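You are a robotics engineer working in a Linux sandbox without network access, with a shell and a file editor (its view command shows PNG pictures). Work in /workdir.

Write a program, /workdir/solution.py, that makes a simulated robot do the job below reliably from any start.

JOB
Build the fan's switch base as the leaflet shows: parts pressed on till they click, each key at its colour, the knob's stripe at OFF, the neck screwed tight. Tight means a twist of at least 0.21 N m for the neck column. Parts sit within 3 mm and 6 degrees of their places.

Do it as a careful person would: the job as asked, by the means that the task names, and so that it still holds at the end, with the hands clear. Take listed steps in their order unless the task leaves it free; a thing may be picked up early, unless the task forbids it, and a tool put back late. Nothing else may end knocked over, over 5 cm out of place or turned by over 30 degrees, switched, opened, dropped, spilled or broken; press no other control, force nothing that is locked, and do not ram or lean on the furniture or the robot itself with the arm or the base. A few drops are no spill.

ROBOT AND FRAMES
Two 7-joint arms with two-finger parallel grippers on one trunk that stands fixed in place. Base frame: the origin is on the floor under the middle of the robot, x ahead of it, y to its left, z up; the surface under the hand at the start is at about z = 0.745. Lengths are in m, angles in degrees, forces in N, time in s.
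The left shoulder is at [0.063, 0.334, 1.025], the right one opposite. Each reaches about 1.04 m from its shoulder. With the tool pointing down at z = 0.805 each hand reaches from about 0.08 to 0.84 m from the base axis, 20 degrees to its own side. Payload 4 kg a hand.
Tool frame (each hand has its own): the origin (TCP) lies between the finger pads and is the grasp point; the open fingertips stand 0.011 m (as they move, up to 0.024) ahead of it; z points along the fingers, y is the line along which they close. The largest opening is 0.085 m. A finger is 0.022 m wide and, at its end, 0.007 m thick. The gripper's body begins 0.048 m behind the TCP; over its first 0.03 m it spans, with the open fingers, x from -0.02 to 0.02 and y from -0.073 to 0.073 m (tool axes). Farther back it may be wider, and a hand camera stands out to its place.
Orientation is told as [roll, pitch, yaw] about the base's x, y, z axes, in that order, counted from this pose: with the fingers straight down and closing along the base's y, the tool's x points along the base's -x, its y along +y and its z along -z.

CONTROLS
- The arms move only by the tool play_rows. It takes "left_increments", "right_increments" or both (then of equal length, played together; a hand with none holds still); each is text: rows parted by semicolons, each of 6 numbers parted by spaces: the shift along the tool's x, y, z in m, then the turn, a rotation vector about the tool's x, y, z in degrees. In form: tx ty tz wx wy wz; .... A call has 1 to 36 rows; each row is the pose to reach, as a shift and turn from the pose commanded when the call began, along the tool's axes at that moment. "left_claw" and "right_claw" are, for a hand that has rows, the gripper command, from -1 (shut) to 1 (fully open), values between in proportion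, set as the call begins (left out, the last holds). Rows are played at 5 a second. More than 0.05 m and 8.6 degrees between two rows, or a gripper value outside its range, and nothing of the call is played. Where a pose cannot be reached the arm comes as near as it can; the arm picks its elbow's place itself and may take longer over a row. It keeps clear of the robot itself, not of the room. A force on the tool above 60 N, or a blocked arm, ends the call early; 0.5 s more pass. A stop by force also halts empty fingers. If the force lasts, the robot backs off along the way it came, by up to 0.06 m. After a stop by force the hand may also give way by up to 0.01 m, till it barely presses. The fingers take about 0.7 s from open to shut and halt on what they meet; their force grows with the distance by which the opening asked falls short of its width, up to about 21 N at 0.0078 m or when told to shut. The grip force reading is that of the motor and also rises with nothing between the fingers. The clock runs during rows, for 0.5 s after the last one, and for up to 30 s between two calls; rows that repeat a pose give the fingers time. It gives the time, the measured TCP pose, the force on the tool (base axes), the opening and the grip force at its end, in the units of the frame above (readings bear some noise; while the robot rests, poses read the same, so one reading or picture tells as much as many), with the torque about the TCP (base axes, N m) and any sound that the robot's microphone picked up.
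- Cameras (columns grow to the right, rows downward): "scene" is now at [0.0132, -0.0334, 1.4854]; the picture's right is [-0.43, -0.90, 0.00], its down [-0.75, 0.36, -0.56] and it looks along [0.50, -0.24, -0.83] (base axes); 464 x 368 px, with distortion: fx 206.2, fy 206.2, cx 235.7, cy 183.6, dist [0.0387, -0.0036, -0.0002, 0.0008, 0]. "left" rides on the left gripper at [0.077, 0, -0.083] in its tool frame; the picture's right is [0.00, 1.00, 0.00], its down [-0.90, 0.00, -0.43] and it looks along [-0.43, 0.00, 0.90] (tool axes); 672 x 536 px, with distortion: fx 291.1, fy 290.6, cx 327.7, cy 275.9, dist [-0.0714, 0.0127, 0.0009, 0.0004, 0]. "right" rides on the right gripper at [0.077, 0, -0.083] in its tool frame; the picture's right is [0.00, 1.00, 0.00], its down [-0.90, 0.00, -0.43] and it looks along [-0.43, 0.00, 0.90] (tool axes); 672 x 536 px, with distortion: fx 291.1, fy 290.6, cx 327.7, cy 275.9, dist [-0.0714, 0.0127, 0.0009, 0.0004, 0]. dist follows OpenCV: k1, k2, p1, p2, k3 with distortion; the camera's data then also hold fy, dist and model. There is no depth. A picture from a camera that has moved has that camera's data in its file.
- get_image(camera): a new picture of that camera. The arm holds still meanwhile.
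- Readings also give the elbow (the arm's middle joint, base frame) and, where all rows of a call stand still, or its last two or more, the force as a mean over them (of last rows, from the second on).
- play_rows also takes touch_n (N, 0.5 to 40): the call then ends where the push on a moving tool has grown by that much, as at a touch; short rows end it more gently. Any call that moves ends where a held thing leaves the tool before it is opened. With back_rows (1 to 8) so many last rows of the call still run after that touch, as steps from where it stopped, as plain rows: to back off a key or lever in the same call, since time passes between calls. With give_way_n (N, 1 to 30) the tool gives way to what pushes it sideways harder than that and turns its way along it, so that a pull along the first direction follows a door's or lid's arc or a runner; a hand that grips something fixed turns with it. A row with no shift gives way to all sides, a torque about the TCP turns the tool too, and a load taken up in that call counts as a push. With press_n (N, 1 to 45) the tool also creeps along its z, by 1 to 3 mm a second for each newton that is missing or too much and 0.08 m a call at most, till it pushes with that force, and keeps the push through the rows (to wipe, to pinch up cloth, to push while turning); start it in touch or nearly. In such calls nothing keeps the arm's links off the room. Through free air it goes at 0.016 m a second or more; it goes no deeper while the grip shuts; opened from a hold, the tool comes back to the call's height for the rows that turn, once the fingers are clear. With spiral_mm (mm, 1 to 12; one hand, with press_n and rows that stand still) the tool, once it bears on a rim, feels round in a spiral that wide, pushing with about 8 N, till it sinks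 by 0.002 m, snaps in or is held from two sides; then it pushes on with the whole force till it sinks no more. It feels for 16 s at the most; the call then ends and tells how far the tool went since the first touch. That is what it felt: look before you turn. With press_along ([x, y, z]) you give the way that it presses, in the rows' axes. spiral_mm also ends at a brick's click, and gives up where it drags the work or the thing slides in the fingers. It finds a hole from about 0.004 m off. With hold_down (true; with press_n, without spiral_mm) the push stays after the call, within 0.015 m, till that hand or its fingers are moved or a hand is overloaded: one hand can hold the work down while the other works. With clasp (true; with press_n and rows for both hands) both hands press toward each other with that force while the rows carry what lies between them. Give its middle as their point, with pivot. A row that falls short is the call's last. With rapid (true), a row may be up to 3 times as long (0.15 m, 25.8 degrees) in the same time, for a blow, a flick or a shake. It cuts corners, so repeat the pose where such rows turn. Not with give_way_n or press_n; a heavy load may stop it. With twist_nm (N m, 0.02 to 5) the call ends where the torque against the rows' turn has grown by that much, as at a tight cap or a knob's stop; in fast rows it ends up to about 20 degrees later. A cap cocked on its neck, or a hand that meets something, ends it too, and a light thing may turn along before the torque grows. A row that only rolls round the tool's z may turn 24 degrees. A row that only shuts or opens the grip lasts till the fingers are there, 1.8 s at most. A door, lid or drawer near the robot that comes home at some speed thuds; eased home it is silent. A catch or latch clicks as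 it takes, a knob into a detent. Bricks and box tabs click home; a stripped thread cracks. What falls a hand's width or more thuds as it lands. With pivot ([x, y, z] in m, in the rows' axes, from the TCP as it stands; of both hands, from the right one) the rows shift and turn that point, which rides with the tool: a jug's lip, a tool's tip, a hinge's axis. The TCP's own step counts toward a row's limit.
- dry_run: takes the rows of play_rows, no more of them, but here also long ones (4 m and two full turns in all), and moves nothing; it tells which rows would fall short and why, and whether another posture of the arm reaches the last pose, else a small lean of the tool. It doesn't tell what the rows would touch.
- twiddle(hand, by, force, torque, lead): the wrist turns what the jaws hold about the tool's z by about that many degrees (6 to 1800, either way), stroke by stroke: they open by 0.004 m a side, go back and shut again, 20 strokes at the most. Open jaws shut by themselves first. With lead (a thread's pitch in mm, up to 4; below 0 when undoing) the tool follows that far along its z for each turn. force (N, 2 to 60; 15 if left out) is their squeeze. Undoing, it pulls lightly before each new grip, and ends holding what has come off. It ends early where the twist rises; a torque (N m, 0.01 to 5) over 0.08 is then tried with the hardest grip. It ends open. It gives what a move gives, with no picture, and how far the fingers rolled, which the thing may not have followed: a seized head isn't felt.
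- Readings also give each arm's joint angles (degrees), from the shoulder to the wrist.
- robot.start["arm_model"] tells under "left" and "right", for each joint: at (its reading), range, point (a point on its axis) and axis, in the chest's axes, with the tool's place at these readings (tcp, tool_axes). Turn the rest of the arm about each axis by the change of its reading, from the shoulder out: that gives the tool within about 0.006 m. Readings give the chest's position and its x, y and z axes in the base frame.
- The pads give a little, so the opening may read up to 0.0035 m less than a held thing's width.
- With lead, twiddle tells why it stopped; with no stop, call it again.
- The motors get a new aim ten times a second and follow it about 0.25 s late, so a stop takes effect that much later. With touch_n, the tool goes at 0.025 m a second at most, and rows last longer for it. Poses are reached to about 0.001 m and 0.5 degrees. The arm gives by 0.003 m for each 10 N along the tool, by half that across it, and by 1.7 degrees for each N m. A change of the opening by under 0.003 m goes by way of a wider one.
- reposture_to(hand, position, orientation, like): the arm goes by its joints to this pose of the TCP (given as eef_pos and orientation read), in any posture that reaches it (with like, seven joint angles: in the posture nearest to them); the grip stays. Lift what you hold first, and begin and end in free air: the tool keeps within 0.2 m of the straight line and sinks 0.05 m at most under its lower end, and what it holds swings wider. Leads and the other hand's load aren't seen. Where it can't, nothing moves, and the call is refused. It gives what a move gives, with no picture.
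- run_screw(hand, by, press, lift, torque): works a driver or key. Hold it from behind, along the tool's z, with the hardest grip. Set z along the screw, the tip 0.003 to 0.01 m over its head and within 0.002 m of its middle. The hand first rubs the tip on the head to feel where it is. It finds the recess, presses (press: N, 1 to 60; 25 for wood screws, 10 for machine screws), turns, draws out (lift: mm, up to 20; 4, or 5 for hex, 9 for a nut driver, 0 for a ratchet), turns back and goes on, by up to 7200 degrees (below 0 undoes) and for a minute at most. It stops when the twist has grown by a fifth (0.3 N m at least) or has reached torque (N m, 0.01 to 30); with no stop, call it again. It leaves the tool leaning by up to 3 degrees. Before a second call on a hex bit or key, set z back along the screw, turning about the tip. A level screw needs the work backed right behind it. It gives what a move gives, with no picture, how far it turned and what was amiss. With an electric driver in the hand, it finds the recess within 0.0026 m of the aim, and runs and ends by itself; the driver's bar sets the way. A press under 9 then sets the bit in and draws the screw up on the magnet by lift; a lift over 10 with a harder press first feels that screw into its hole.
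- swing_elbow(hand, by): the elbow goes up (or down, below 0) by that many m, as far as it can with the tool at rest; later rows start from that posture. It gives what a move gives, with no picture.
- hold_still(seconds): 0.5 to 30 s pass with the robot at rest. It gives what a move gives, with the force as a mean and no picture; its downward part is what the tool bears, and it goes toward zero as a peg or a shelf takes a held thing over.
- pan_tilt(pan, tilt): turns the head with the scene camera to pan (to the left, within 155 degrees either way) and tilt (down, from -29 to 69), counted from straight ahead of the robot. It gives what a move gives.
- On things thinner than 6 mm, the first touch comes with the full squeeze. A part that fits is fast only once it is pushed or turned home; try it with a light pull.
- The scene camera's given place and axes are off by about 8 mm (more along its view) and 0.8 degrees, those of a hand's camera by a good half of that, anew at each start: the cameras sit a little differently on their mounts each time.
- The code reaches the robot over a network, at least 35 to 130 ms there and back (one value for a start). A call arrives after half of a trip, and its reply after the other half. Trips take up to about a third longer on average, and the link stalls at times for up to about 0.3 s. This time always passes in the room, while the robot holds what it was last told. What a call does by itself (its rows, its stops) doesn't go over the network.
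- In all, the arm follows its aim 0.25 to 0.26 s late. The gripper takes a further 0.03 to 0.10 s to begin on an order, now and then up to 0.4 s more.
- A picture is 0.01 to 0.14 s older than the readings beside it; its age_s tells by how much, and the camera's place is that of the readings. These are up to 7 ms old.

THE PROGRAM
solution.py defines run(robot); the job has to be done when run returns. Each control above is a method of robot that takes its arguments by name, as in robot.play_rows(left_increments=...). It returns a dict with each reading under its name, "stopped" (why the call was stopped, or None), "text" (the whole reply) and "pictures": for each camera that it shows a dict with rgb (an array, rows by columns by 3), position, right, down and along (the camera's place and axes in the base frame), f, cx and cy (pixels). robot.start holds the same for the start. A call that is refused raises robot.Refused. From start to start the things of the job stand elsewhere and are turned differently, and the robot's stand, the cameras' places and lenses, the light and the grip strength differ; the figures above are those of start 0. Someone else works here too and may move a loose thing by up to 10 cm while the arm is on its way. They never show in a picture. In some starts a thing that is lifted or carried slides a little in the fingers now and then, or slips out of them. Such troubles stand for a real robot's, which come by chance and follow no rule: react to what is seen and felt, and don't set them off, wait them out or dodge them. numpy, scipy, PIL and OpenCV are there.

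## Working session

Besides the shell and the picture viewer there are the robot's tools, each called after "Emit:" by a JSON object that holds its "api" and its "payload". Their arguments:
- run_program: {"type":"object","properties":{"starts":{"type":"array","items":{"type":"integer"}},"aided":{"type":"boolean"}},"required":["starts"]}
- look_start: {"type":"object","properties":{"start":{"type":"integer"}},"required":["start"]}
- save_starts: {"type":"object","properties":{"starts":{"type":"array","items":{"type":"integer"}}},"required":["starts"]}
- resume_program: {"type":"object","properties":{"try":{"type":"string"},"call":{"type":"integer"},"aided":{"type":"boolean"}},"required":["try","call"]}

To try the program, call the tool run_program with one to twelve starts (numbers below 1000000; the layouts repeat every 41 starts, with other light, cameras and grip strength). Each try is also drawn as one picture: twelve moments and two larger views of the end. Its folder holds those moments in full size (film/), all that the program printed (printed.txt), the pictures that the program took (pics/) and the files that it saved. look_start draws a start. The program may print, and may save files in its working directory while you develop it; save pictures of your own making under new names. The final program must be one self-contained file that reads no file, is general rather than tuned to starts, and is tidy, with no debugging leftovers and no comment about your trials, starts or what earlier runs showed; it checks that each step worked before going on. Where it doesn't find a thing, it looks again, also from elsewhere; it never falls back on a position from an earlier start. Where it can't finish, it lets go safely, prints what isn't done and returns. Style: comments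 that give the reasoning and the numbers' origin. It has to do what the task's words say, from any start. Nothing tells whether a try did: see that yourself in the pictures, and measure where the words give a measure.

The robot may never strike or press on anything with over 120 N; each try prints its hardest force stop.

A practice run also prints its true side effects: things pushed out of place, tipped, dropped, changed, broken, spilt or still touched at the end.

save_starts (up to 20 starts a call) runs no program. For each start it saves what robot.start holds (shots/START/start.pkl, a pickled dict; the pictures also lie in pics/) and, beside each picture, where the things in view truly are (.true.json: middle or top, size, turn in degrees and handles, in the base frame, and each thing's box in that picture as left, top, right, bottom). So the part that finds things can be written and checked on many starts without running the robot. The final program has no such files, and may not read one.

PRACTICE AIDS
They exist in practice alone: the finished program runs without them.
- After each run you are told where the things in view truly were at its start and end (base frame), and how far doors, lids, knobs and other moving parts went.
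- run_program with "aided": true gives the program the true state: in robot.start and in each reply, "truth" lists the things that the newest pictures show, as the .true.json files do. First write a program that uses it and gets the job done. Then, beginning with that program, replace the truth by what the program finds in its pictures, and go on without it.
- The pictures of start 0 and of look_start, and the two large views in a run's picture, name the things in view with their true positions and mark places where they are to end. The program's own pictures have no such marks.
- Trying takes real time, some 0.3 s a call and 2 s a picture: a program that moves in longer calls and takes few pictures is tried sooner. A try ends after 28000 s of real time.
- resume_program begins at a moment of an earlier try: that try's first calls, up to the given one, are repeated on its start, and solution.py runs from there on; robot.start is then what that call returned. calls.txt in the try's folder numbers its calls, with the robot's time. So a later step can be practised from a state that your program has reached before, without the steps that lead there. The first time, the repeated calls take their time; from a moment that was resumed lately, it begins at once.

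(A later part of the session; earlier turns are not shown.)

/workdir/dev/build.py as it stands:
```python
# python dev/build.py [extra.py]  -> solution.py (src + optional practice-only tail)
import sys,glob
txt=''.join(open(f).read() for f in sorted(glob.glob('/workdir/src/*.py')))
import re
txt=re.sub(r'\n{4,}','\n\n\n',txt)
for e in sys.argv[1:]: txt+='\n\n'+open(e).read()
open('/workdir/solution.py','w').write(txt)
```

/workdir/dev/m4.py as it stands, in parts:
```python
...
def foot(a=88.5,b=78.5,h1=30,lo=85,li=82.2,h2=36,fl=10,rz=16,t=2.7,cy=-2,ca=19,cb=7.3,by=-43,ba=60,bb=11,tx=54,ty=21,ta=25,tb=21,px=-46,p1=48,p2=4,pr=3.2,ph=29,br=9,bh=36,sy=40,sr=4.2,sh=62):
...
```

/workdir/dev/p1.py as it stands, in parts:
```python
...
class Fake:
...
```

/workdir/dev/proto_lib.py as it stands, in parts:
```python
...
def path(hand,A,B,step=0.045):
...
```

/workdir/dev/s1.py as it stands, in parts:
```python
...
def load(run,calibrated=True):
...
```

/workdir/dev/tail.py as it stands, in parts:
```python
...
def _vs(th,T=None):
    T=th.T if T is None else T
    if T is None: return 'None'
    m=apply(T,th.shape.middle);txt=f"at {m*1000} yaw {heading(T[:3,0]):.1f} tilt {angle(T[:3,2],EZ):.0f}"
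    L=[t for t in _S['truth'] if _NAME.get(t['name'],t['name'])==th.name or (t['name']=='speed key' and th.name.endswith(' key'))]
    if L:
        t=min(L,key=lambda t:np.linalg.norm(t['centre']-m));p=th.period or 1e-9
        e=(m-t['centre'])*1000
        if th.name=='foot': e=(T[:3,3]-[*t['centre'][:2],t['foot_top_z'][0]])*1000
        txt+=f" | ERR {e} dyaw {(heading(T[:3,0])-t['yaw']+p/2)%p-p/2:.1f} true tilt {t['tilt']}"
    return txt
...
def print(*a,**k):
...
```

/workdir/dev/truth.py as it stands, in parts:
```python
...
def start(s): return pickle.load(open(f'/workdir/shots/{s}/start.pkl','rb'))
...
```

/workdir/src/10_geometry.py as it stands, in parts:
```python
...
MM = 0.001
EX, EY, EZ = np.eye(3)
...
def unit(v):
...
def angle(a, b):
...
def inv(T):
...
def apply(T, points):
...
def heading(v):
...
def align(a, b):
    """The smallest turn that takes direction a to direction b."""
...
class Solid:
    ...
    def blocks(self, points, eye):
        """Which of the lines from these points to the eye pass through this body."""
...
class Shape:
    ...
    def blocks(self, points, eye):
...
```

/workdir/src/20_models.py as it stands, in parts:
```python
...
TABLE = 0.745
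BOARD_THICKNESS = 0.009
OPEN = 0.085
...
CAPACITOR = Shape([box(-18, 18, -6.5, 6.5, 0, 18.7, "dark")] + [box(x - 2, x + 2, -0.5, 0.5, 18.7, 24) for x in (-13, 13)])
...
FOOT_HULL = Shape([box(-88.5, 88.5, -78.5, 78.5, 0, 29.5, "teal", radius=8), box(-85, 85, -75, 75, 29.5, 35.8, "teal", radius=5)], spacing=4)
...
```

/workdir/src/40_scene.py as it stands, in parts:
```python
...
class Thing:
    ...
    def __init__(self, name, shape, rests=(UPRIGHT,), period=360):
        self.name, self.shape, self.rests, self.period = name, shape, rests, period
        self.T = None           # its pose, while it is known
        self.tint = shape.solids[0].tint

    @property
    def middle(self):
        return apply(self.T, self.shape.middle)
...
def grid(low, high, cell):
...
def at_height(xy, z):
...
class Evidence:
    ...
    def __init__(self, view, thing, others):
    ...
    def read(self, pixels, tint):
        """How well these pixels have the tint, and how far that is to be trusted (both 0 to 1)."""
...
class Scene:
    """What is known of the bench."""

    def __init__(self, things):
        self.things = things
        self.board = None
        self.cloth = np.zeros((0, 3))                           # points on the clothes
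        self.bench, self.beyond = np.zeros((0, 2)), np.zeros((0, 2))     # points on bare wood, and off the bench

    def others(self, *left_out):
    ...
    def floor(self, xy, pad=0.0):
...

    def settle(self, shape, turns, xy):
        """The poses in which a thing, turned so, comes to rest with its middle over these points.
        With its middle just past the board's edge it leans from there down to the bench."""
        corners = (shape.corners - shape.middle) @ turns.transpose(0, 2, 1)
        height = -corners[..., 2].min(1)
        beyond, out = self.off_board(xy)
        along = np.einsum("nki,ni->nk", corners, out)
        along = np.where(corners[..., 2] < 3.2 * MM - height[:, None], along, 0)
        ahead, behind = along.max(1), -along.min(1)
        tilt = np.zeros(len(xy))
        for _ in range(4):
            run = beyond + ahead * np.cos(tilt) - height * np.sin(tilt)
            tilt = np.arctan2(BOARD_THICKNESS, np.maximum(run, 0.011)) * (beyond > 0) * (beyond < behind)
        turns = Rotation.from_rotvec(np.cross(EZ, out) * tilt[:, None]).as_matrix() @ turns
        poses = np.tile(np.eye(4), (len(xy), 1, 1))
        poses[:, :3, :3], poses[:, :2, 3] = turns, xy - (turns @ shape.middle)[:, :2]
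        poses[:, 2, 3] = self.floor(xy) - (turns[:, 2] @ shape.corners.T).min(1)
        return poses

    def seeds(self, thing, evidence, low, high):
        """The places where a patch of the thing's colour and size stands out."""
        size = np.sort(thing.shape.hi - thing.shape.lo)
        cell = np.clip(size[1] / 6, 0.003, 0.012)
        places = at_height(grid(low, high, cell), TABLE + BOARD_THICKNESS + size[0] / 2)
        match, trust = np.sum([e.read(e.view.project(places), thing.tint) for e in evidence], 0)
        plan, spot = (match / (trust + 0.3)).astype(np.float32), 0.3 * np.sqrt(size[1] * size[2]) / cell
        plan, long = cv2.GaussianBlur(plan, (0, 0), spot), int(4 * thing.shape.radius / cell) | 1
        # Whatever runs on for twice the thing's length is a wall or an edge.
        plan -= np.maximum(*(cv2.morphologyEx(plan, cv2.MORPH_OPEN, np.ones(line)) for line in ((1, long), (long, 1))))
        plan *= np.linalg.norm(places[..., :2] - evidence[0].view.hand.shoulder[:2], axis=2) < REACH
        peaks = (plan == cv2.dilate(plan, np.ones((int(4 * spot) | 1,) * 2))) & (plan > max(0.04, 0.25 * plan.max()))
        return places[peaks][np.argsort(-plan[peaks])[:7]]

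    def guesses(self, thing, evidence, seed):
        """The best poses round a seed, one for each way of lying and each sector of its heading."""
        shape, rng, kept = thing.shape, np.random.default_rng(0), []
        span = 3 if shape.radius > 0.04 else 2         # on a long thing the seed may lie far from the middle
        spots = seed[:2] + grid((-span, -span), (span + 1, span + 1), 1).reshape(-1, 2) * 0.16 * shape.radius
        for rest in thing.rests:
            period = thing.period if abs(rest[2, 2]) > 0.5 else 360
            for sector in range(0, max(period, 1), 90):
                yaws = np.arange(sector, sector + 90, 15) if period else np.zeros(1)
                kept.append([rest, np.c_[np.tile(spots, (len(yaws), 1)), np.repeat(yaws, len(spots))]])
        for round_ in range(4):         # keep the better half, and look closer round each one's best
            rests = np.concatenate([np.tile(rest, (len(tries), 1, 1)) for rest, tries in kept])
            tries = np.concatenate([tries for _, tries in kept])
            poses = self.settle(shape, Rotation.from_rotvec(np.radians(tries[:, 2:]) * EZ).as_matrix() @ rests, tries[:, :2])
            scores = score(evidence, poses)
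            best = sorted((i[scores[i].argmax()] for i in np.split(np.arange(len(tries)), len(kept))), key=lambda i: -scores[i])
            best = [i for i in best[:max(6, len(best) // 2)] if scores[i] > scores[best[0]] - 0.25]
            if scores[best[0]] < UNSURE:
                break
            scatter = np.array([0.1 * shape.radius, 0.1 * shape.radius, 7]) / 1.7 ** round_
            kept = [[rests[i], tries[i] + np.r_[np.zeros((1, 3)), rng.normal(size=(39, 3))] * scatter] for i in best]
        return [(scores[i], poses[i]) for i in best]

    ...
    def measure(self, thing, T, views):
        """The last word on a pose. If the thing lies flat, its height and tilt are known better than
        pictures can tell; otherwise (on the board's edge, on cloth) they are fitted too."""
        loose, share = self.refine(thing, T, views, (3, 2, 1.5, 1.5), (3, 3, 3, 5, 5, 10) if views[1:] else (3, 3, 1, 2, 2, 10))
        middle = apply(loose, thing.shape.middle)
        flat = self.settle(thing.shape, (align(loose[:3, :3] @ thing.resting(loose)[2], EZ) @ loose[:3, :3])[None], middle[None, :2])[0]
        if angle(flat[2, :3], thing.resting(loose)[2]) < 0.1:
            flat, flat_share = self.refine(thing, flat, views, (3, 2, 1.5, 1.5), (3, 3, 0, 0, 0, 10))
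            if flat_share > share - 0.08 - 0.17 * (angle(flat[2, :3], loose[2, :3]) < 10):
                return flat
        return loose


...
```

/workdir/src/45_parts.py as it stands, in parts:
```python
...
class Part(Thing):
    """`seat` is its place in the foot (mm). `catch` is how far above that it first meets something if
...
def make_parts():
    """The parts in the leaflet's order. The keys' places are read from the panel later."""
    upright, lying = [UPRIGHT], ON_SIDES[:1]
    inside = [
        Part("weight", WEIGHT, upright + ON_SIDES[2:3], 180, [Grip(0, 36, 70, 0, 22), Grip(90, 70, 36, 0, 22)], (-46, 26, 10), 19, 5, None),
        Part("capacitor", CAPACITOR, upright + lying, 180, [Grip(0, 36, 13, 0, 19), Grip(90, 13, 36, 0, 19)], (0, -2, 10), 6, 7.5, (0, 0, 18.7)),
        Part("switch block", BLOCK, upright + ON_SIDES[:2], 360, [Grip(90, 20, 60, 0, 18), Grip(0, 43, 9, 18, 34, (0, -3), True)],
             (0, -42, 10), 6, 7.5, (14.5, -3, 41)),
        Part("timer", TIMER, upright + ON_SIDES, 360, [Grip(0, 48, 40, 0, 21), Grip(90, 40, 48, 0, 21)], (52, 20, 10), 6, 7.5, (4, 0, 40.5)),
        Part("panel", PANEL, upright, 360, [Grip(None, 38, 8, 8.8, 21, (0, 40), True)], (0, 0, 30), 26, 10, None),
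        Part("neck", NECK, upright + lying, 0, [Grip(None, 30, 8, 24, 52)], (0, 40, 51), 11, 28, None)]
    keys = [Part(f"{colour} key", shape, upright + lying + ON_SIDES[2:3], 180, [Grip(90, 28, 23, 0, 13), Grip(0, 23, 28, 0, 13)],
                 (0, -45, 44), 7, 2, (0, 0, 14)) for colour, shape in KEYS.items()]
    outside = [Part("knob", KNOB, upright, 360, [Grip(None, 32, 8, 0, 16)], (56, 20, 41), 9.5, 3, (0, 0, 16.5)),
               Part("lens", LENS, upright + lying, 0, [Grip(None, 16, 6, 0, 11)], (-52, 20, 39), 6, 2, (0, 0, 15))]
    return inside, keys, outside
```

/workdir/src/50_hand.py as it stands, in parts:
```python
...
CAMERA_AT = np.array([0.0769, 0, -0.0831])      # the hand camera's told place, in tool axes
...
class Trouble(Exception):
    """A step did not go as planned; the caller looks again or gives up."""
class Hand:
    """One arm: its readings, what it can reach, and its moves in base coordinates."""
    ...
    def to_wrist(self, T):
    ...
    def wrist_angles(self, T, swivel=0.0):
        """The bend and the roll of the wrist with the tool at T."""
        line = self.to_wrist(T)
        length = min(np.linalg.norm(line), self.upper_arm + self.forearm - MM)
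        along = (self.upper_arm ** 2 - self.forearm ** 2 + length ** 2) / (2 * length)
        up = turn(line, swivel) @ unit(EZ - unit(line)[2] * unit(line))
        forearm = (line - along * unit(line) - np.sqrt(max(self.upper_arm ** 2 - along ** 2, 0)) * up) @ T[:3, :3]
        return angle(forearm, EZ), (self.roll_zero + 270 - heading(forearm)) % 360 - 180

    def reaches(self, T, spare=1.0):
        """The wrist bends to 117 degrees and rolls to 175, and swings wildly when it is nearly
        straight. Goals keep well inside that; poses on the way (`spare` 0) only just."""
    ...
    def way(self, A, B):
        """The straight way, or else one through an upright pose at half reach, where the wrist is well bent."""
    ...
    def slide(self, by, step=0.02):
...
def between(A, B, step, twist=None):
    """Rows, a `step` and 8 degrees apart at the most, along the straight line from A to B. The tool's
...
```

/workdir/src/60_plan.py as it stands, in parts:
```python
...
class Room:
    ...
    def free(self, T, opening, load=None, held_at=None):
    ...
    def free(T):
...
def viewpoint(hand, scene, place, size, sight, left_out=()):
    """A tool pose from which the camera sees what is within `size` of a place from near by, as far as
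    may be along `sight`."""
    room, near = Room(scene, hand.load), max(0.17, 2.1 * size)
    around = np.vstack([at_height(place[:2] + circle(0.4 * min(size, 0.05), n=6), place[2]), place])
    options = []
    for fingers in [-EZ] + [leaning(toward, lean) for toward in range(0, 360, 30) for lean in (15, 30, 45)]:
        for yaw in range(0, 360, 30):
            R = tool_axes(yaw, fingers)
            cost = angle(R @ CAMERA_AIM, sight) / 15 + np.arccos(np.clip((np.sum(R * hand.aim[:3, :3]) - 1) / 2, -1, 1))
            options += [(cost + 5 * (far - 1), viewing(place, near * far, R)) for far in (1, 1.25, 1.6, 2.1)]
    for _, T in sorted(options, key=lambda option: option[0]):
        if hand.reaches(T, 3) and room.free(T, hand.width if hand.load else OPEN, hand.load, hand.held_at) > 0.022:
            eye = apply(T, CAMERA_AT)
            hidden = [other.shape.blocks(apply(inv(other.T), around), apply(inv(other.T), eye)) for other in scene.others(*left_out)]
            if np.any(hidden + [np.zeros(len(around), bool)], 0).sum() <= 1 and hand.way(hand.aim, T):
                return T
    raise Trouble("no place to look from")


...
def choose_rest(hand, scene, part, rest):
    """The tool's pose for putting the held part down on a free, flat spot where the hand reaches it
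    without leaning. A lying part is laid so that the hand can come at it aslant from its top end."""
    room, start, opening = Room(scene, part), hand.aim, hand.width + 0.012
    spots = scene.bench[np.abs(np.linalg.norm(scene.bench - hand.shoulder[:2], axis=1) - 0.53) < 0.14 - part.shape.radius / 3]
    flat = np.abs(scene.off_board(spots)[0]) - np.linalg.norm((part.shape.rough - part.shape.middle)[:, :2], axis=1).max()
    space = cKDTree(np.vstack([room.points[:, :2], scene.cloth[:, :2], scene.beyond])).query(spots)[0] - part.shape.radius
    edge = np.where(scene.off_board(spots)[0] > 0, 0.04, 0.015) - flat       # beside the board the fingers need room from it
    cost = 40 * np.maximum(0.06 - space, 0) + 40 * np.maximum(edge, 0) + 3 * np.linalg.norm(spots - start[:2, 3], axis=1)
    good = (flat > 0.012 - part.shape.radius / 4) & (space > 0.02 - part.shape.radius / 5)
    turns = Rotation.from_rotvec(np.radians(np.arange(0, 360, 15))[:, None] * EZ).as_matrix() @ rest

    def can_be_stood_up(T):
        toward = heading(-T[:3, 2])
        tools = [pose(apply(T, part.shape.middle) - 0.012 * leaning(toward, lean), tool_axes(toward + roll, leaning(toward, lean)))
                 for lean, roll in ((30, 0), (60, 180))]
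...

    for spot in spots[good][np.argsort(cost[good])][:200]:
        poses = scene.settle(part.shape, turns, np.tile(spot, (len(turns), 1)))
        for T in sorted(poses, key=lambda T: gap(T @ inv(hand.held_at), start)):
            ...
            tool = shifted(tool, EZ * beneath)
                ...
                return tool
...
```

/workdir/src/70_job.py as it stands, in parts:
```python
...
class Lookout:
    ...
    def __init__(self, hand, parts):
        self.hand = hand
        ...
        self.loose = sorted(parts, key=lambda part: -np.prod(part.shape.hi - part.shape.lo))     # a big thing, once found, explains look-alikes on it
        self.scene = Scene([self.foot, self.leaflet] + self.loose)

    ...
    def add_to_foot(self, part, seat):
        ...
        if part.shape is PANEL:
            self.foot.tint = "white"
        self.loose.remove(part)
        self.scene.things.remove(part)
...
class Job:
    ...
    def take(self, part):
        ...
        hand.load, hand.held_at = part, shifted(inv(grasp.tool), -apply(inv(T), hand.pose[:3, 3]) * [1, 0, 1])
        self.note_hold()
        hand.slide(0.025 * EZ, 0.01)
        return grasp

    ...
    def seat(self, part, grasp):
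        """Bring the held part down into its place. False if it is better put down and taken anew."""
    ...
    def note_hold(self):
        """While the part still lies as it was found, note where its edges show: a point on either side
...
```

```bash
cd /workdir; python - <<'EOF'
def sub(path, old, new, n=1):
    s=open(path).read(); assert s.count(old)>=1, (path, old[:60]); assert n!=1 or s.count(old)==1,(path,old[:60],s.count(old)); open(path,'w').write(s.replace(old,new))
J='src/70_job.py'; S='src/40_scene.py'; P='src/60_plan.py'
sub(S,'''        self.tint = shape.solids[0].tint

''','''        self.tint = shape.solids[0].tint
        self.carried = False    # once it has been, it may have dropped into the foot

''')
sub(S,'''    def __init__(self, things):
        self.things = things
        self.board = None
''','''    def __init__(self, foot, others):
        self.foot, self.things = foot, [foot] + others
        self.deck = 10 * MM                                     # the height of the foot's floor, later of its panel
        self.board = None
''')
sub(S,'''    def settle(self, shape, turns, xy):
        """The poses in which a thing, turned so, comes to rest with its middle over these points.
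        With its middle just past the board's edge it leans from there down to the bench."""
''','''    def support(self, thing, xy):
        """The height at which the thing would come to rest at these points."""
        if not thing.carried:
            return self.floor(xy)
        in_foot = np.abs(apply(inv(self.foot.T), at_height(xy, TABLE))[..., :2]) < FOOT_HULL.hi[:2]
        return np.where(in_foot.all(-1), self.foot.T[2, 3] + self.deck, self.floor(xy))

    def settle(self, thing, turns, xy):
        """The poses in which a thing, turned so, comes to rest with its middle over these points.
        With its middle just past the board's edge it leans from there down to the bench."""
        shape = thing.shape
''')
sub(S,"poses[:, 2, 3] = self.floor(xy) - (turns","poses[:, 2, 3] = self.support(thing, xy) - (turns")
sub(S,'''        places = at_height(grid(low, high, cell), TABLE + BOARD_THICKNESS + size[0] / 2)
''','''        places = grid(low, high, cell)
        places = at_height(places, np.maximum(self.support(thing, places), TABLE + BOARD_THICKNESS) + size[0] / 2)
''')
sub(S,"poses = self.settle(shape, Rot","poses = self.settle(thing, Rot")
sub(S,"flat = self.settle(thing.shape, (align","flat = self.settle(thing, (align")
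sub(P,"scene.settle(part.shape, turns","scene.settle(part, turns")
sub(J,"Scene([self.foot, self.leaflet] + self.loose)","Scene(self.foot, [self.leaflet] + self.loose)")
sub(J,'''            self.foot.tint = "white"
''','''            self.foot.tint, self.scene.deck = "white", seat[2, 3] + 8.8 * MM
''')
sub(J,'''        self.note_hold()
        hand.slide(0.025 * EZ, 0.01)
''','''        part.carried = True
        self.note_hold()
        hand.slide(0.025 * EZ, 0.01)
''')
sub(P,'''    for _, T in sorted(options, key=lambda option: option[0]):
        if hand.reaches(T, 3) and room.free(T, hand.width if hand.load else OPEN, hand.load, hand.held_at) > 0.022:
            eye = apply(T, CAMERA_AT)
            hidden = [other.shape.blocks(apply(inv(other.T), around), apply(inv(other.T), eye)) for other in scene.others(*left_out)]
            if np.any(hidden + [np.zeros(len(around), bool)], 0).sum() <= 1 and hand.way(hand.aim, T):
                return T
    raise Trouble("no place to look from")
''','''    best, least = None, np.inf
    for cost, T in sorted(options, key=lambda option: option[0]):
        if cost < least and hand.reaches(T, 3) and room.free(T, hand.width if hand.load else OPEN, hand.load, hand.held_at) > 0.022:
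            eye = apply(T, CAMERA_AT)
            hidden = [other.shape.blocks(apply(inv(other.T), around), apply(inv(other.T), eye)) for other in scene.others(*left_out)]
            cost += 3 * max(np.any(hidden + [np.zeros(len(around), bool)], 0).sum() - 1, 0)
            if cost < least and hand.way(hand.aim, T):
                best, least = T, cost
    if best is None:
        raise Trouble("no place to look from")
    return best
''')
# the capacitor can end on its back after a fall
sub('src/45_parts.py','Part("capacitor", CAPACITOR, upright + lying, 180,','Part("capacitor", CAPACITOR, upright + lying, 180,')
EOF
grep -n "Scene(\|settle(" dev/*.py | head -20
```

```text
dev/p1.py:9:    inside,keys,outside=make_parts();foot=Thing('foot',FOOT);leaf=Thing('leaflet',LEAFLET);S=Scene([foot,leaf]+inside+keys+outside)
dev/p1.py:30:        p.T=S.settle(p.shape,R[None],np.array([t['centre'][:2]]))[0]
dev/p1.py:51:                B=shifted(Q@g.tool,EZ*(p.catch+0.008));n+=len(route(h,Room(S,p),B,g.grip.width));h.aim=h.drawn_in(shifted(B,EZ*0.03));p.T=Q if g.seat is not None else S.settle(p.shape,Q[None,:3,:3],apply(Q,p.shape.middle)[None,:2])[0];h.load=None
dev/p3.py:7:Q=choose_rest(h,S,p,g.rest)@h.held_at;print(Q);p.T=S.settle(p.shape,Q[None,:3,:3],apply(Q,p.shape.middle)[None,:2])[0];print(p.T)
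dev/s1.py:12:    foot=Thing('foot',FOOT_HULL,period=180);S=Scene([foot])
dev/s2.py:15:    foot=Thing('foot',FOOT);leaf=Thing('leaflet',LEAFLET);P=make();S=Scene([foot,leaf]+P)
dev/s3.py:5:    foot=Thing('foot',FOOT);S=Scene([foot]);foot.T=M[run][1];h.mount_error=M[run][0]
```

```bash
cd /workdir; sed -i 's/Scene(\[foot,leaf\]+inside+keys+outside)/Scene(foot,[leaf]+inside+keys+outside)/; s/S.settle(p.shape,/S.settle(p,/g' dev/p1.py dev/p3.py; sed -i 's/Scene(\[foot,leaf\]+P)/Scene(foot,[leaf]+P)/' dev/s2.py; sed -i 's/Scene(\[foot\])/Scene(foot,[])/' dev/s1.py dev/s3.py; cat dev/cases.py; cat dev/pall.sh; cat dev/replay.py; cat dev/dbg.py; ls runs
```

```text
# python cases.py get RUN...   : pull every Scene.search call out of a run (replayed with its own code)
# python cases.py test [RUN...] [name=part] : run them through the current src
import sys,os,pickle,time,glob
os.environ['OMP_NUM_THREADS']='1'
from replay import *
D='/workdir/dev/cases/';os.makedirs(D,exist_ok=True)
def get(run):
    C=[];P=[]
    def hook(g):
        vi=g['View'].__init__
        def init(s,p,h): vi(s,p,h);s.pic={k:v for k,v in p.items() if k!='rgb'}
        g['View'].__init__=init
        f=g['Hand'].picture
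        def picture(s):
            v=f(s);v.i=len(P);P.append(dict(pic=v.pic,free=np.packbits(v.free),past=np.packbits(v.past_fingers),truth=g['_S']['truth'],call=g['_S']['n'],tool=s.pose,width=s.width,load=s.load and s.load.name,held=s.held_at));return v
        g['Hand'].picture=picture
        se=g['Scene'].search
        def search(s,th,views,near=None,within=0.0,*a,**k):
            r=se(s,th,views,near,within,*a,**k);h=views[0].hand
            C.append(dict(name=th.name,views=[v.i for v in views],near=near,within=within,T={t.name:t.T for t in s.things},fitted=list(F),board=s.board,mount=h.mount_error.copy(),wood=h.wood,old=r));return r
        g['Scene'].search=search
        ad=g['Lookout'].add_to_foot
        def add(s,p,seat): F.append((p.name,seat));ad(s,p,seat)
        g['Lookout'].add_to_foot=add
    F=[];replay(run,own=True,hook=hook);pickle.dump((C,P),open(D+run+'.pkl','wb'))
class H: shoulder=np.array([.063,-.334,1.025])
class Set:
    def __init__(s,g,run): s.g=g;s.C,s.P=pickle.load(open(D+run+'.pkl','rb'));s.h=H();s.V={};s.feet={0:g['FOOT']}
    def view(s,i):
        if i not in s.V:
            p=s.P[i];v=s.g['View'](dict(p['pic'],rgb=cv2.imread(p['pic']['file'])[...,::-1]),s.h)
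            v.free,v.past_fingers=(np.unpackbits(p[k])[:v.free.size].reshape(v.free.shape)>0 for k in ('free','past'));s.V[i]=v
            for k in list(s.V)[:-14]: del s.V[k]
        return s.V[i]
    def setup(s,c):
        g=s.g;s.h.mount_error=c['mount'];s.h.wood=c['wood'];parts={p.name:p for p in sum(g['make_parts'](),[])}
        n=len(c['fitted'])
        for k in range(1,n+1):
            if k not in s.feet: nm,seat=c['fitted'][k-1];s.feet[k]=s.feet[k-1].joined(parts[nm].shape,seat)
        parts['foot']=g['Thing']('foot',s.feet[n]);parts['leaflet']=g['Thing']('leaflet',g['LEAFLET'])
        if any(f[0]=='panel' for f in c['fitted']): parts['foot'].tint='white'
        for k,T in c['T'].items(): parts[k].T=T
        S=g['Scene']([parts[k] for k in c['T']]);S.board=c['board'];return S,parts[c['name']],[s.view(i) for i in c['views']]
def error(g,th,T,truth):
    if T is None: return True,'None'
    L=[t for t in truth if g['_NAME'].get(t['name'],t['name'])==th.name or (t['name']=='speed key' and th.name.endswith(' key'))]
    if not L: return False,'no truth'
    m=g['apply'](T,th.shape.middle);t=min(L,key=lambda t:np.linalg.norm(t['centre']-m));e=(m-t['centre'])*1000;p=th.period;tilt=g['angle'](T[:3,2],g['EZ'])
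    dy=(g['heading'](T[:3,0])-t['yaw']+p/2)%p-p/2 if p and t['tilt']<60 else 0
    return np.linalg.norm(e)>2.5 or abs(tilt-t['tilt'])>8 or abs(dy)>4,f"e={e} tilt {tilt:.0f}/{t['tilt']} dyaw {dy:.0f}"
def test(run,g,only=None):
    s=Set(g,run);sc={}
    for k,c in enumerate(s.C):
        if c['name']=='foot' or (only and only not in c['name']): continue
        S,th,V=s.setup(c);T,m=S.search(th,V,c['near'],c['within'])
        if T is not None and c['near'] is not None: T=S.measure(th,T,V)
        truth=sum([s.P[i]['truth'] for i in (c['views'] if c['near'] is None else c['views'][-1:])],[])
        bad,txt=error(g,th,T,truth);sc.setdefault(c['name'],[]).append(m)
        if bad or m<0.65: print(f"  {run} #{k} {c['name']} pics {c['views'][-3:]} w={c['within']} {m:.2f} (was {c['old'][1]:.2f}) {txt}",'BAD' if bad else '')
    print(run,' '.join(f"{k[:6]} {np.min(v):.2f}/{np.mean(v):.2f}" for k,v in sc.items()),flush=True)
if __name__=='__main__':
    A=[a for a in sys.argv[2:] if '=' not in a];only=next((a[5:] for a in sys.argv if a.startswith('name=')),None)
    if sys.argv[1]=='get':
        for r in A: get(r)
    else:
        g=load();g['_S']['f']=open('/dev/null','w')
        for r in A or sorted(os.path.basename(f)[:-4] for f in glob.glob(D+'*.pkl')): test(r,g,only)
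cd /workdir/dev; export OMP_NUM_THREADS=1; python p1.py $(seq 0 2 40) > /tmp/a.txt 2>&1 & python p1.py $(seq 1 2 39) > /tmp/b.txt 2>&1; wait; cat /tmp/a.txt /tmp/b.txt | sort -n
# offline replay of a logged run through the current src:  python replay.py RUN [stop_at_call]
import sys,os,glob,pickle,cv2,numpy as np
from truth import log
def full_log(run):
    L=log(run);P=[f for f in sorted(glob.glob(f'/workdir/runs/{run}/pics/*.png'),key=lambda f:int(os.path.basename(f).split('_')[0])) if not os.path.basename(f).startswith('000')];i=0
    for n,k,r,t in L[1:]:
        for p in r.get('pictures',{}).values():
            if i<len(P): p['file']=P[i];i+=1
    return L
class End(BaseException): pass
class Replay:
    replay=True
    class Refused(Exception): pass
    def __init__(s,run,stop=10**9): s.L=full_log(run);s.start=s.L[0][2];s.i=0;s.stop=stop
    def __getattr__(s,n):
        def call(**k):
            s.i+=1
            if s.i>=len(s.L) or s.i>s.stop: raise End('end')
            m,kk,r,t=s.L[s.i]
            if m!=n: raise End(f'diverged at {s.i}: {n} vs {m}')
            if 'refused' in r: raise s.Refused(r['refused'])
            r=dict(r);r['pictures']={c:dict(p,rgb=cv2.imread(p['file'])[...,::-1]) for c,p in r['pictures'].items()}
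            return r
        return call
def load(own=None):
    g={}
    if own: exec(compile(open(f'/workdir/runs/{own}/solution.py').read(),f'/workdir/runs/{own}/solution.py','exec'),g);return g
    for f in sorted(glob.glob('/workdir/src/*.py'))+['/workdir/dev/tail.py']: exec(compile(open(f).read(),f,'exec'),g)
    return g
def replay(run,stop=10**9,own=False,hook=None):
    """gives (globals, job, the frames' locals at the stop)"""
    g=load(run if own else None);os.makedirs(f'/tmp/rp/{run}',exist_ok=True);g['_S']['f']=open(f'/tmp/rp/{run}/steps.txt','w')
    if hook: hook(g)
    job=g['Job'](Replay(run,stop));loc={}
    try: job.build()
    except (End,Exception) as e:
        tb=e.__traceback__;print('stopped:',repr(e))
        if not isinstance(e,(End,g['Trouble'])): import traceback;traceback.print_exc()
        while tb: loc[tb.tb_frame.f_code.co_name]=tb.tb_frame.f_locals;tb=tb.tb_next
    return g,job,loc
if __name__=='__main__': replay(sys.argv[1],int(sys.argv[2]) if sys.argv[2:] else 10**9)
# helpers on top of replay: views with truth
import sys,os
os.environ['OMP_NUM_THREADS']='1'
from replay import *
import numpy as np,cv2
from scipy.spatial.transform import Rotation
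def go(run,stop=10**9,own=True):
    V=[None]
    def hook(g):
        f=g['Hand'].picture
        def picture(s):
            v=f(s);v.truth=g['_S']['truth'];v.call=g['_S']['n'];v.tool=s.pose;v.width=s.width;V.append(v);return v
        g['Hand'].picture=picture
    g,job,loc=replay(run,stop,own,hook)
    return g,job,loc,V
def draw(g,v,sh,T,size=400,rad=None,gamma=0.6,others=(),reach=2,show=True,at=None):
    c=g['apply'](T,sh.middle) if at is None else at;u=v.project(c);z=g['apply'](g['inv'](v.pose),c)[2];r=(rad or sh.radius*1.3)*v.f/z;k=size/(2*r)
    M=np.array([[-k,0,size/2+k*u[0]],[0,-k,size/2+k*u[1]]])
    a=cv2.warpAffine(v.rgb[...,::-1].copy(),M,(size,size),flags=cv2.INTER_CUBIC);a=(255*(a/255.)**gamma).astype(np.uint8)
    if show:
        idx,P,gg,r,w=g['match_edges'](v,sh,T,reach,others)
        for p,rr,ww in zip(v.project(P)@M[:,:2].T+M[:,2],r,w):
            cv2.circle(a,tuple(int(round(x*8)) for x in p),10,(0,255,0) if abs(rr)<0.6 and ww>0.3 else (0,0,255),-1,cv2.LINE_AA,3)
    return a
def tile(ims,n,f):
    ims=list(ims)
    while len(ims)%n: ims.append(np.zeros_like(ims[0]))
    cv2.imwrite(f,np.vstack([np.hstack(ims[i:i+n]) for i in range(0,len(ims),n)]))
def upright(g,t,sh):
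    return g['pose'](np.array(t['centre'])-[0,0,sh.middle[2]],g['turn']([0,0,1],t['yaw']))
002_start1
005_start0
006_start0
007_start20
007_start31
008_start23
009_start34
010_start34
011_start34
012_start34
013_start34
014_start34
015_start34
016_start34
017_start11
017_start12
017_start13
017_start16
017_start20
017_start22
017_start25
017_start26
017_start30
017_start31
017_start7
017_start9
018_start0
019_start33
019_start37
019_start39
020_start33
```

```bash
cd /workdir/dev; sed -i "s/S=g\['Scene'\](\[parts\[k\] for k in c\['T'\]\])/S=g['Scene'](parts['foot'],[parts[k] for k in c['T'] if k!='foot'])/" cases.py; export OMP_NUM_THREADS=1; (timeout 250 python p1.py 9 25 31 20 > /tmp/a.txt 2>&1 &) ; timeout 280 python replay.py 019_start39 70; grep -v picture /tmp/rp/019_start39/steps.txt | sed 's/ q6,7=[^ ]*//; s/true tilt/tt/; s/play_ //' | cut -c1-150 | tail -25; cat /tmp/a.txt
```

```text
stopped: End('diverged at 29: get_image vs play_rows')
 21    36   x9 {'claw': 1.0} p=[ 564.6 -336.1  899. ] F=[0.3 0.8 0.6] w=85.3 sw=17  
 22    36     search panel n=10 w=0 -> 0.79 at [ 661.2 -495.1  764.9] yaw -90.0 tilt 0 | ERR [ 0.2 -0.1  0.9] dyaw 0.0 tt 0 (1.9s)
 22    36     search switch block n=10 w=0 -> 0.81 at [558.3  20.1 774.4] yaw -162.2 tilt 1 | ERR [0.3 0.1 0.4] dyaw -0.2 tt 0 (4.5s)
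 22    36     search neck n=10 w=0 -> 0.84 at [404.1  -5.6 786.8] yaw -8.0 tilt 1 | ERR [ 0.1  0.4 -0.2] dyaw 0.0 tt 0
 22    36     search timer n=10 w=0 -> 0.78 at [549.1 -58.9 775. ] yaw 20.9 tilt 0 | ERR [0.1 0.1 1. ] dyaw -0.1 tt 0 (4.2s)
 22    36     search weight n=10 w=0 -> 0.89 at [ 574.2 -140.5  764.2] yaw 140.4 tilt 1 | ERR [ 0.2  0.5 -0.8] dyaw 0.4 tt 0 (2.0s)
 22    36     search knob n=10 w=0 -> 0.85 at [713.3 -54.9 762.6] yaw -136.1 tilt 4 | ERR [0.3 0.1 0.6] dyaw -4.1 tt 0 (1.9s)
 22    36     search capacitor n=10 w=0 -> 0.66 at [652.6 138.5 758.4] yaw 130.3 tilt 3 | ERR [ 1.6 -4.5  1.4] dyaw 0.3 tt 0
 22    36     search red key n=10 w=0 -> 0.82 at [ 491.1 -517.9  761.8] yaw -16.6 tilt 3 | ERR [0.1 0.1 0.8] dyaw -0.6 tt 0
 22    36     search white key n=10 w=0 -> 0.85 at [ 495.9 -405.3  761.6] yaw 48.0 tilt 1 | ERR [-0.1 -0.3  0.6] dyaw 0.0 tt 0
 22    36     search yellow key n=10 w=0 -> 0.94 at [ 626.  -609.1  761.7] yaw 97.0 tilt 1 | ERR [-0.  -0.1  0.7] dyaw 0.0 tt 0
 22    36     search blue key n=10 w=0 -> 0.84 at [ 552.1 -476.7  761.7] yaw 73.2 tilt 3 | ERR [0.1 0.3 0.7] dyaw 0.2 tt 0
 22    36     search lens n=10 w=0 -> 0.88 at [ 442.9 -105.2  751. ] yaw 34.6 tilt 89 | ERR [ 0.9 -1.2 -1. ] dyaw 0.0 tt 0 (2.0s)
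 22    36 bearings mount [-1.3  2.9  3.6] [-0.4  0.3 -0.5] wood [164. 128.  88.] foot at [ 613.1 -280.   785. ] yaw -90.0 tilt 0 | ERR [ 0.1 -0.  -0. 
 22    36 === weight
 22    36  -- take
 23    59   x6 {'claw': 1.0} p=[ 526.6 -204.   835.3] F=[-0.1 -0.4 -0.5] w=85.3 sw=15  
 24    59     search weight n=1 w=0.012 -> 0.94 at [ 573.9 -141.2  765. ] yaw 140.2 tilt 1 | ERR [-0.1 -0.2 -0. ] dyaw 0.2 tt 0
 24    59    spot weight same=True at [ 573.9 -141.1  764.9] yaw 140.2 tilt 0 | ERR [-0.1 -0.1 -0.1] dyaw 0.2 tt 0
 24    59    grasp SEAT w=36 open=52 lean=0 skew=0 cost=1.4 tip=[ 0.  0. 12.] room=12.4
 25    61   x5 {'claw': 0.22352941176470598} p=[ 574.8 -140.1  818.8] F=[-0.2 -0.1 -0.2] w=52.2 sw=15  
 26    61     search weight n=2 w=0.012 -> 0.95 at [ 574.  -141.1  764.8] yaw 140.3 tilt 1 | ERR [-0.  -0.1 -0.2] dyaw 0.3 tt 0
 26    61    spot weight same=True at [ 573.9 -141.1  764.8] yaw 140.3 tilt 0 | ERR [-0.1 -0.1 -0.2] dyaw 0.3 tt 0
 27    64   x8 {'touch_n': 4} p=[ 573.4 -140.9  789.2] F=[0.8 0.2 0.6] w=52.2 sw=15  
 28    65   x1 {'claw': -1.0} p=[ 573.8 -141.1  789.6] F=[-1.5 -0.5  1.6] w=35.8 sw=15  
9 10s 526 5 timer:S60/r5/o25/c11.5 knob:d0/r5/o16/c0.9
25 10s 462 3 switch block:S52/r30/o10/c10.5 neck:L105/r30/o16/c14.6 neck:S60/r30/o16/c6.7 white key FAIL(the arm has no way to there)
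```

```bash
cd /workdir/dev; cat /tmp/a.txt; cat p1.py
```

```text
9 10s 526 5 timer:S60/r5/o25/c11.5 knob:d0/r5/o16/c0.9
25 10s 462 3 switch block:S52/r30/o10/c10.5 neck:L105/r30/o16/c14.6 neck:S60/r30/o16/c6.7 white key FAIL(the arm has no way to there)
31 8s 451 3 red key:S60/r30/o16/c10.5
# offline planner test on true layouts
from lib import *
NAME={'iron ballast weight':'weight','top panel':'panel','capacitor':'capacitor','key switch block':'switch block','clockwork timer':'timer','neck column':'neck','timer knob':'knob','lamp lens':'lens'}
class Fake:
    def __init__(s,st): s.start=st
def truth_scene(s):
    L=things(s)
    for r in glob.glob(f'/workdir/runs/017_start{s}'): L=alltruth(r.split('/')[-1])
    inside,keys,outside=make_parts();foot=Thing('foot',FOOT);leaf=Thing('leaflet',LEAFLET);S=Scene(foot,[leaf]+inside+keys+outside)
    f=[t for t in L if t['name'] in('desk fan foot','switch parts board')]
    if not f: return None
    foot.T=pose(f[0]['centre'][:2]+[0.754],turn(EZ,-90));S.board=shifted(foot.T,[0,0,-0.009])
    lf=[t for t in L if 'leaflet' in t['name']]
    c,yaw=(np.array(lf[0]['centre']),lf[0]['yaw']) if lf else (foot.T[:3,3]+[0.26,0,0],-90)
    R=turn(EZ,yaw);leaf.T=pose(np.r_[(c-R@LEAFLET.middle)[:2],TABLE],R)
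    ks=list(keys)
    for t in L:
        p=ks.pop(0) if t['name']=='speed key' and ks else next((p for p in inside+outside if p.name==NAME.get(t['name'])),None)
        if p is None: continue
        if t['tilt']>60:
            best=None
            for rest in ON_SIDES:
                for yaw in range(0,360,5):
                    R=turn(EZ,yaw)@rest;hgt=np.ptp(p.shape.corners@R[2])
                    e=abs(hgt-np.ptp(t['foot_top_z']))*1000+(abs((heading(R[:,0])-t['yaw']+180)%360-180)/20 if abs(R[2,0])<0.5 else 2)
                    if p.name=='neck': e=abs(heading(R[:,2])-(60 if t['centre'][1]>0.1 else 60+37*s))
                    if best is None or e<best[0]: best=(e,R)
            R=best[1]
        else: R=turn(EZ,t['yaw'])
        p.T=S.settle(p,R[None],np.array([t['centre'][:2]]))[0]
    for k,x in zip(keys,(-14.5,14.5,-43.5,43.5)): k.seat[0]=x*MM
    G=grid((0.33,-0.8),(1.0,0.2),0.02).reshape(-1,2);S.bench=G;S.beyond=np.vstack([grid((0.28,-0.9),(0.3,0.3),0.01).reshape(-1,2),grid((0.3,-0.65),(0.38,-0.48),0.01).reshape(-1,2)])
    C=grid((0.4,0),(1.0,0.4),0.01).reshape(-1,2);d=np.maximum(0.105-np.linalg.norm(C-[0.561,0.25],axis=1),0.12-np.linalg.norm(C-[0.85,0.214],axis=1))
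    S.cloth=at_height(C,TABLE+np.minimum(0.005+1.2*d,0.11))[d>0]
    return S,foot,inside+keys+outside
if __name__=='__main__':
  for s in map(int,sys.argv[1:]):
    st=start(s);h=Hand(Fake(st),'right',dict(st));h.aim=pose([0.55,-0.3,0.95],tool_axes(180));r=truth_scene(s)
    if r is None: print(s,'no foot');continue
    S,foot,parts=r;out=[];t0=time.time();n=0;ns=0
    for p in parts:
        if p.T is None: p.T=foot.T@p.seats()[0];continue
        try:
            for k in range(4):
                V=viewpoint(h,S,p.middle,p.shape.radius,leaning(heading(p.middle-h.shoulder),15),[p]);n+=len(route(h,Room(S),V,0.06));h.aim=V
                g=choose_grasp(h,S,p,foot.T);T=g.at(p.T);hov=shifted(T,g.way_up(p.T)*0.035);hov=h.drawn_in(hov);n+=len(route(h,Room(S),hov,g.opening));h.aim=hov
                rm=room_to_take(Room(S,p),p,g,g.opening);lean=angle(g.tool[:3,2],-EZ)
                h.readings['right_width']=g.grip.width;h.load=p;h.held_at=inv(g.tool)
                if (g.seat is None and (lean>31 or g.rest is not UPRIGHT or k)) or rm<0.005 or g.cost>(8.5 if g.seat is None else 3): out.append(f"{p.name}:{('S' if g.rest is UPRIGHT else 'L') if g.seat is None else 'd'}{lean:.0f}/r{rm*1000:.0f}/o{(g.opening-g.grip.width)*1000:.0f}/c{g.cost:.1f}")
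                Q=foot.T@g.seat if g.seat is not None else choose_rest(h,S,p,g.rest)@h.held_at
                B=shifted(Q@g.tool,EZ*(p.catch+0.008));n+=len(route(h,Room(S,p),B,g.grip.width));h.aim=h.drawn_in(shifted(B,EZ*0.03));p.T=Q if g.seat is not None else S.settle(p,Q[None,:3,:3],apply(Q,p.shape.middle)[None,:2])[0];h.load=None
                if g.seat is not None: break
                ns+=1
            else: out.append(f'{p.name} LOOP!')
        except Trouble as e:
            out.append(f'{p.name} FAIL({e})');p.T=foot.T@p.seats()[0];h.load=None;h.aim=pose([0.55,-0.3,0.95],tool_axes(180))
    print(s,'%.0fs'%(time.time()-t0),n,ns,*out,flush=True)
```

```bash
cd /workdir/dev; export OMP_NUM_THREADS=1; sed "s/out.append(f'{p.name} FAIL({e})')/import traceback;traceback.print_exc();print(h.aim,p.T,h.wrist_angles(h.aim),h.wrist_angles(T),h.wrist_angles(hov),hov,T);out.append(f'{p.name} FAIL({e})')/" p1.py > /tmp/p1b.py; PYTHONPATH=. python /tmp/p1b.py 25 2>&1 | tail -40
```

```text
Traceback (most recent call last):
  File "/tmp/p1b.py", line 2, in <module>
    from lib import *
  File "/workdir/dev/lib.py", line 2, in <module>
    from truth import *
  File "/workdir/dev/truth.py", line 9, in <module>
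    import cv2
ModuleNotFoundError: No module named 'cv2'
```

```bash
cd /workdir/dev; export OMP_NUM_THREADS=1; cp /tmp/p1b.py p1b.py; python p1b.py 25 2>&1 | tail -40; rm p1b.py
```

```text
Traceback (most recent call last):
  File "/workdir/dev/p1b.py", line 51, in <module>
    B=shifted(Q@g.tool,EZ*(p.catch+0.008));n+=len(route(h,Room(S,p),B,g.grip.width));h.aim=h.drawn_in(shifted(B,EZ*0.03));p.T=Q if g.seat is not None else S.settle(p,Q[None,:3,:3],apply(Q,p.shape.middle)[None,:2])[0];h.load=None
                                                  ~~~~~^^^^^^^^^^^^^^^^^^^^^^^^^^^^
  File "/workdir/src/60_plan.py", line 62, in route
    raise Trouble("the arm has no way to there")
lib.Trouble: the arm has no way to there
[[-0.84  0.13  0.52  0.5 ]
 [ 0.16  0.99  0.   -0.35]
 [-0.52  0.08 -0.85  0.81]
 [ 0.    0.    0.    1.  ]] [[-0.84 -0.13 -0.52  0.52]
 [ 0.16 -0.99 -0.   -0.35]
 [-0.52 -0.08  0.85  0.75]
 [ 0.    0.    0.    1.  ]] (np.float64(20.15184870709262), np.float64(9.98847597239444)) (np.float64(27.751399607588557), np.float64(8.186485149042255)) (np.float64(20.15184870709262), np.float64(9.98847597239444)) [[-0.84  0.13  0.52  0.5 ]
 [ 0.16  0.99  0.   -0.35]
 [-0.52  0.08 -0.85  0.81]
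 [ 0.    0.    0.    1.  ]] [[-0.84  0.13  0.52  0.5 ]
 [ 0.16  0.99  0.   -0.35]
 [-0.52  0.08 -0.85  0.78]
 [ 0.    0.    0.    1.  ]]
25 8s 462 3 switch block:S52/r30/o10/c10.5 neck:L105/r30/o16/c14.6 neck:S60/r30/o16/c6.7 white key FAIL(the arm has no way to there)
```

```bash
cd /workdir/dev; export OMP_NUM_THREADS=1; sed "s/out.append(f'{p.name} FAIL({e})')/import pickle;pickle.dump((h.aim,B),open('\/tmp\/ab.pkl','wb'));out.append(f'{p.name} FAIL({e})')/" p1.py > p1b.py; python p1b.py 25 2>&1 | tail -4; rm p1b.py; cat > /tmp/t.py <<'EOF'
import sys;sys.path.insert(0,'/workdir/dev')
from p1 import *
import pickle
A,B=pickle.load(open('/tmp/ab.pkl','rb'));st=start(25);h=Hand(Fake(st),'right',dict(st))
print(A,B,h.wrist_angles(A),h.wrist_angles(B),h.reaches(B))
twist = heading(A[:3, :3].T @ align(B[:3, 2], A[:3, 2]) @ B[:3, 0])
twist += 360 * round((h.wrist_angles(B)[1] - h.wrist_angles(A)[1] - twist) / 360)
print(twist)
for T in between(A,B,0.04,twist): print(np.round(h.wrist_angles(T)),np.linalg.norm(h.to_wrist(T)),h.reaches(T,0))
EOF
python /tmp/t.py
```

```text
25 8s 462 3 switch block:S52/r30/o10/c10.5 neck:L105/r30/o16/c14.6 neck:S60/r30/o16/c6.7 white key FAIL(the arm has no way to there)
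[[-0.84  0.13  0.52  0.5 ]
 [ 0.16  0.99  0.   -0.35]
 [-0.52  0.08 -0.85  0.81]
 [ 0.    0.    0.    1.  ]] [[ 0.   -1.    0.    0.62]
 [-1.    0.    0.   -0.29]
 [ 0.    0.   -1.    0.84]
 [ 0.    0.    0.    1.  ]] (np.float64(20.15184870709262), np.float64(9.98847597239444)) (np.float64(56.937444961113975), np.float64(92.86972880366318)) True
260.999999999739
[17. 18.] 0.2959862967173225 True
[15. 27.] 0.3043121199596313 True
[12. 35.] 0.3126949948285539 True
[ 9. 44.] 0.32112984283899443 True
[ 7. 53.] 0.3296119884867876 True
[ 4. 63.] 0.3381371159475314 False
[ 2. 80.] 0.34670123081988197 False
[   1. -129.] 0.3553006263190636 False
[   3. -105.] 0.3639318533892672 False
[  6. -94.] 0.3725916942630414 True
[  8. -85.] 0.3812771390506324 True
[ 11. -76.] 0.3899853649920516 True
[ 13. -68.] 0.3987137180493678 True
[ 15. -60.] 0.40745969655652636 True
[ 17. -52.] 0.4162209366791813 True
[ 20. -43.] 0.4249951994680054 True
[ 22. -35.] 0.43378035931608944 True
[ 24. -27.] 0.44257439365480056 True
[ 26. -19.] 0.4513753737432014 True
[ 29. -11.] 0.46018145642421254 True
[31. -3.] 0.46899087673644974 True
[33.  5.] 0.47780194128439213 True
[35. 13.] 0.48661302228147585 True
[37. 21.] 0.49542255219112297 True
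[39. 29.] 0.5042290188997741 True
[42. 37.] 0.5130309613639062 True
[44. 45.] 0.5218269656799087 True
[46. 53.] 0.5306156615317176 True
[48. 61.] 0.5393957189763684 True
[50. 69.] 0.5481658455322348 True
[53. 77.] 0.5569247835387533 True
[55. 85.] 0.5656713077599682 True
[57. 93.] 0.574404223207337 True
```

```bash
cd /workdir; python - <<'EOF'
def sub(path, old, new, n=1):
    s=open(path).read(); assert s.count(old)>=1, (path, old[:60]); assert n!=1 or s.count(old)==1,(path,old[:60],s.count(old)); open(path,'w').write(s.replace(old,new))
sub('src/50_hand.py','''        """The bend and the roll of the wrist with the tool at T."""''','''        """The bend and the roll of the wrist with the tool at T. Bent backward, it could only get there
        by way of straight; then just the sideways part of the bend counts."""''')
sub('src/50_hand.py','''        forearm = (line - along * unit(line) - np.sqrt(max(self.upper_arm ** 2 - along ** 2, 0)) * up) @ T[:3, :3]
        return angle(forearm, EZ), (self.roll_zero + 270 - heading(forearm)) % 360 - 180
''','''        forearm = (line - along * unit(line) - np.sqrt(max(self.upper_arm ** 2 - along ** 2, 0)) * up) @ T[:3, :3]
        hinge = np.cross(up, line) @ T[:3, :3]          # the elbow's axis; like the forearm, in tool axes
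        bend = angle(forearm, EZ) if np.cross(hinge, forearm)[2] > 0 else abs(90 - angle(hinge, EZ))
        return bend, (self.roll_zero + 270 - heading(forearm)) % 360 - 180
''')
EOF
python /tmp/t.py | tail -36 | head -14; time bash dev/pall.sh
```

```text
 [ 0.    0.   -1.    0.84]
 [ 0.    0.    0.    1.  ]] (np.float64(2.0752551554658965), np.float64(9.98847597239444)) (np.float64(56.937444961113975), np.float64(92.86972880366318)) True
260.999999999739
[ 2. 18.] 0.2959862967173225 False
[ 2. 27.] 0.3043121199596313 False
[ 1. 35.] 0.3126949948285539 False
[ 1. 44.] 0.32112984283899443 False
[ 1. 53.] 0.3296119884867876 False
[ 1. 63.] 0.3381371159475314 False
[ 0. 80.] 0.34670123081988197 False
[   1. -129.] 0.3553006263190636 False
[   3. -105.] 0.3639318533892672 False
[  6. -94.] 0.3725916942630414 True
[  8. -85.] 0.3812771390506324 True
0 9s 447 4
1 9s 581 3 timer:S45/r20/o16/c7.2 neck:S60/r30/o16/c6.7
2 8s 427 3
3 11s 385 3
4 8s 402 3
5 no foot
6 10s 512 4 weight:S45/r30/o16/c7.4
7 13s 510 5 timer:S45/r10/o16/c7.6 neck:L90/r12/o16/c14.4 neck:S60/r30/o16/c6.7
8 10s 468 4 lens:S60/r6/o16/c8.7
9 11s 526 5 timer:S60/r5/o25/c11.5 knob:d0/r5/o16/c0.9
10 no foot
11 14s 520 5 neck:L90/r8/o16/c14.7 neck:S60/r30/o16/c6.6 red key:S45/r17/o10/c11.4 white key:S30/r30/o16/c8.7
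12 10s 450 4 capacitor:S45/r18/o16/c7.7 timer:d0/r15/o16/c3.8
13 12s 390 2 capacitor:d0/r4/o6/c1.6
14 no foot
15 10s 392 2 neck:S60/r16/o16/c6.7
16 11s 441 3 weight:S30/r5/o16/c7.6 capacitor:L75/r4/o10/c16.2 capacitor:S30/r30/o16/c10.2 red key:d0/r30/o16/c3.5
17 10s 390 2 timer:S45/r30/o16/c7.4 blue key:d0/r4/o10/c0.5
18 no foot
19 12s 466 5
20 12s 468 4 capacitor:d0/r30/o16/c3.3 switch block:S60/r20/o10/c10.7 panel:S30/r30/o16/c8.7
21 no foot
22 11s 453 1 capacitor:S45/r10/o45/c10.1 timer:d0/r4/o10/c3.5 blue key:d0/r30/o16/c4.1
23 10s 431 3 capacitor:S45/r5/o16/c8.9 yellow key:d0/r30/o16/c4.0
24 11s 424 3
25 11s 490 4 switch block:S52/r30/o10/c10.5 neck:L105/r30/o16/c14.6 neck:S60/r30/o16/c6.7
26 14s 470 4 lens:L90/r30/o16/c14.3 lens:S30/r30/o16/c11.0
27 10s 512 5 weight:S60/r17/o15/c7.4
28 no foot
29 9s 400 2
30 10s 531 4 capacitor:S45/r8/o10/c12.3 timer:S60/r-1/o16/c8.5
31 9s 451 3 red key:S60/r30/o16/c10.5
32 10s 444 5 yellow key:d0/r30/o16/c4.0
33 9s 388 1
34 8s 401 4
35 10s 447 3 knob:d0/r3/o10/c1.1
36 9s 478 4 switch block:S52/r13/o10/c10.5 neck:S60/r14/o16/c6.6
37 8s 431 2
38 9s 448 1 yellow key:d0/r30/o16/c4.1
39 6s 376 1
40 no foot
real	3m6.194s
user	5m31.545s
sys	0m0.438s
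```

```bash
cd /workdir; python dev/build.py dev/tail.py; python -c "import ast;ast.parse(open('solution.py').read())"
```

```text
(no output)
```

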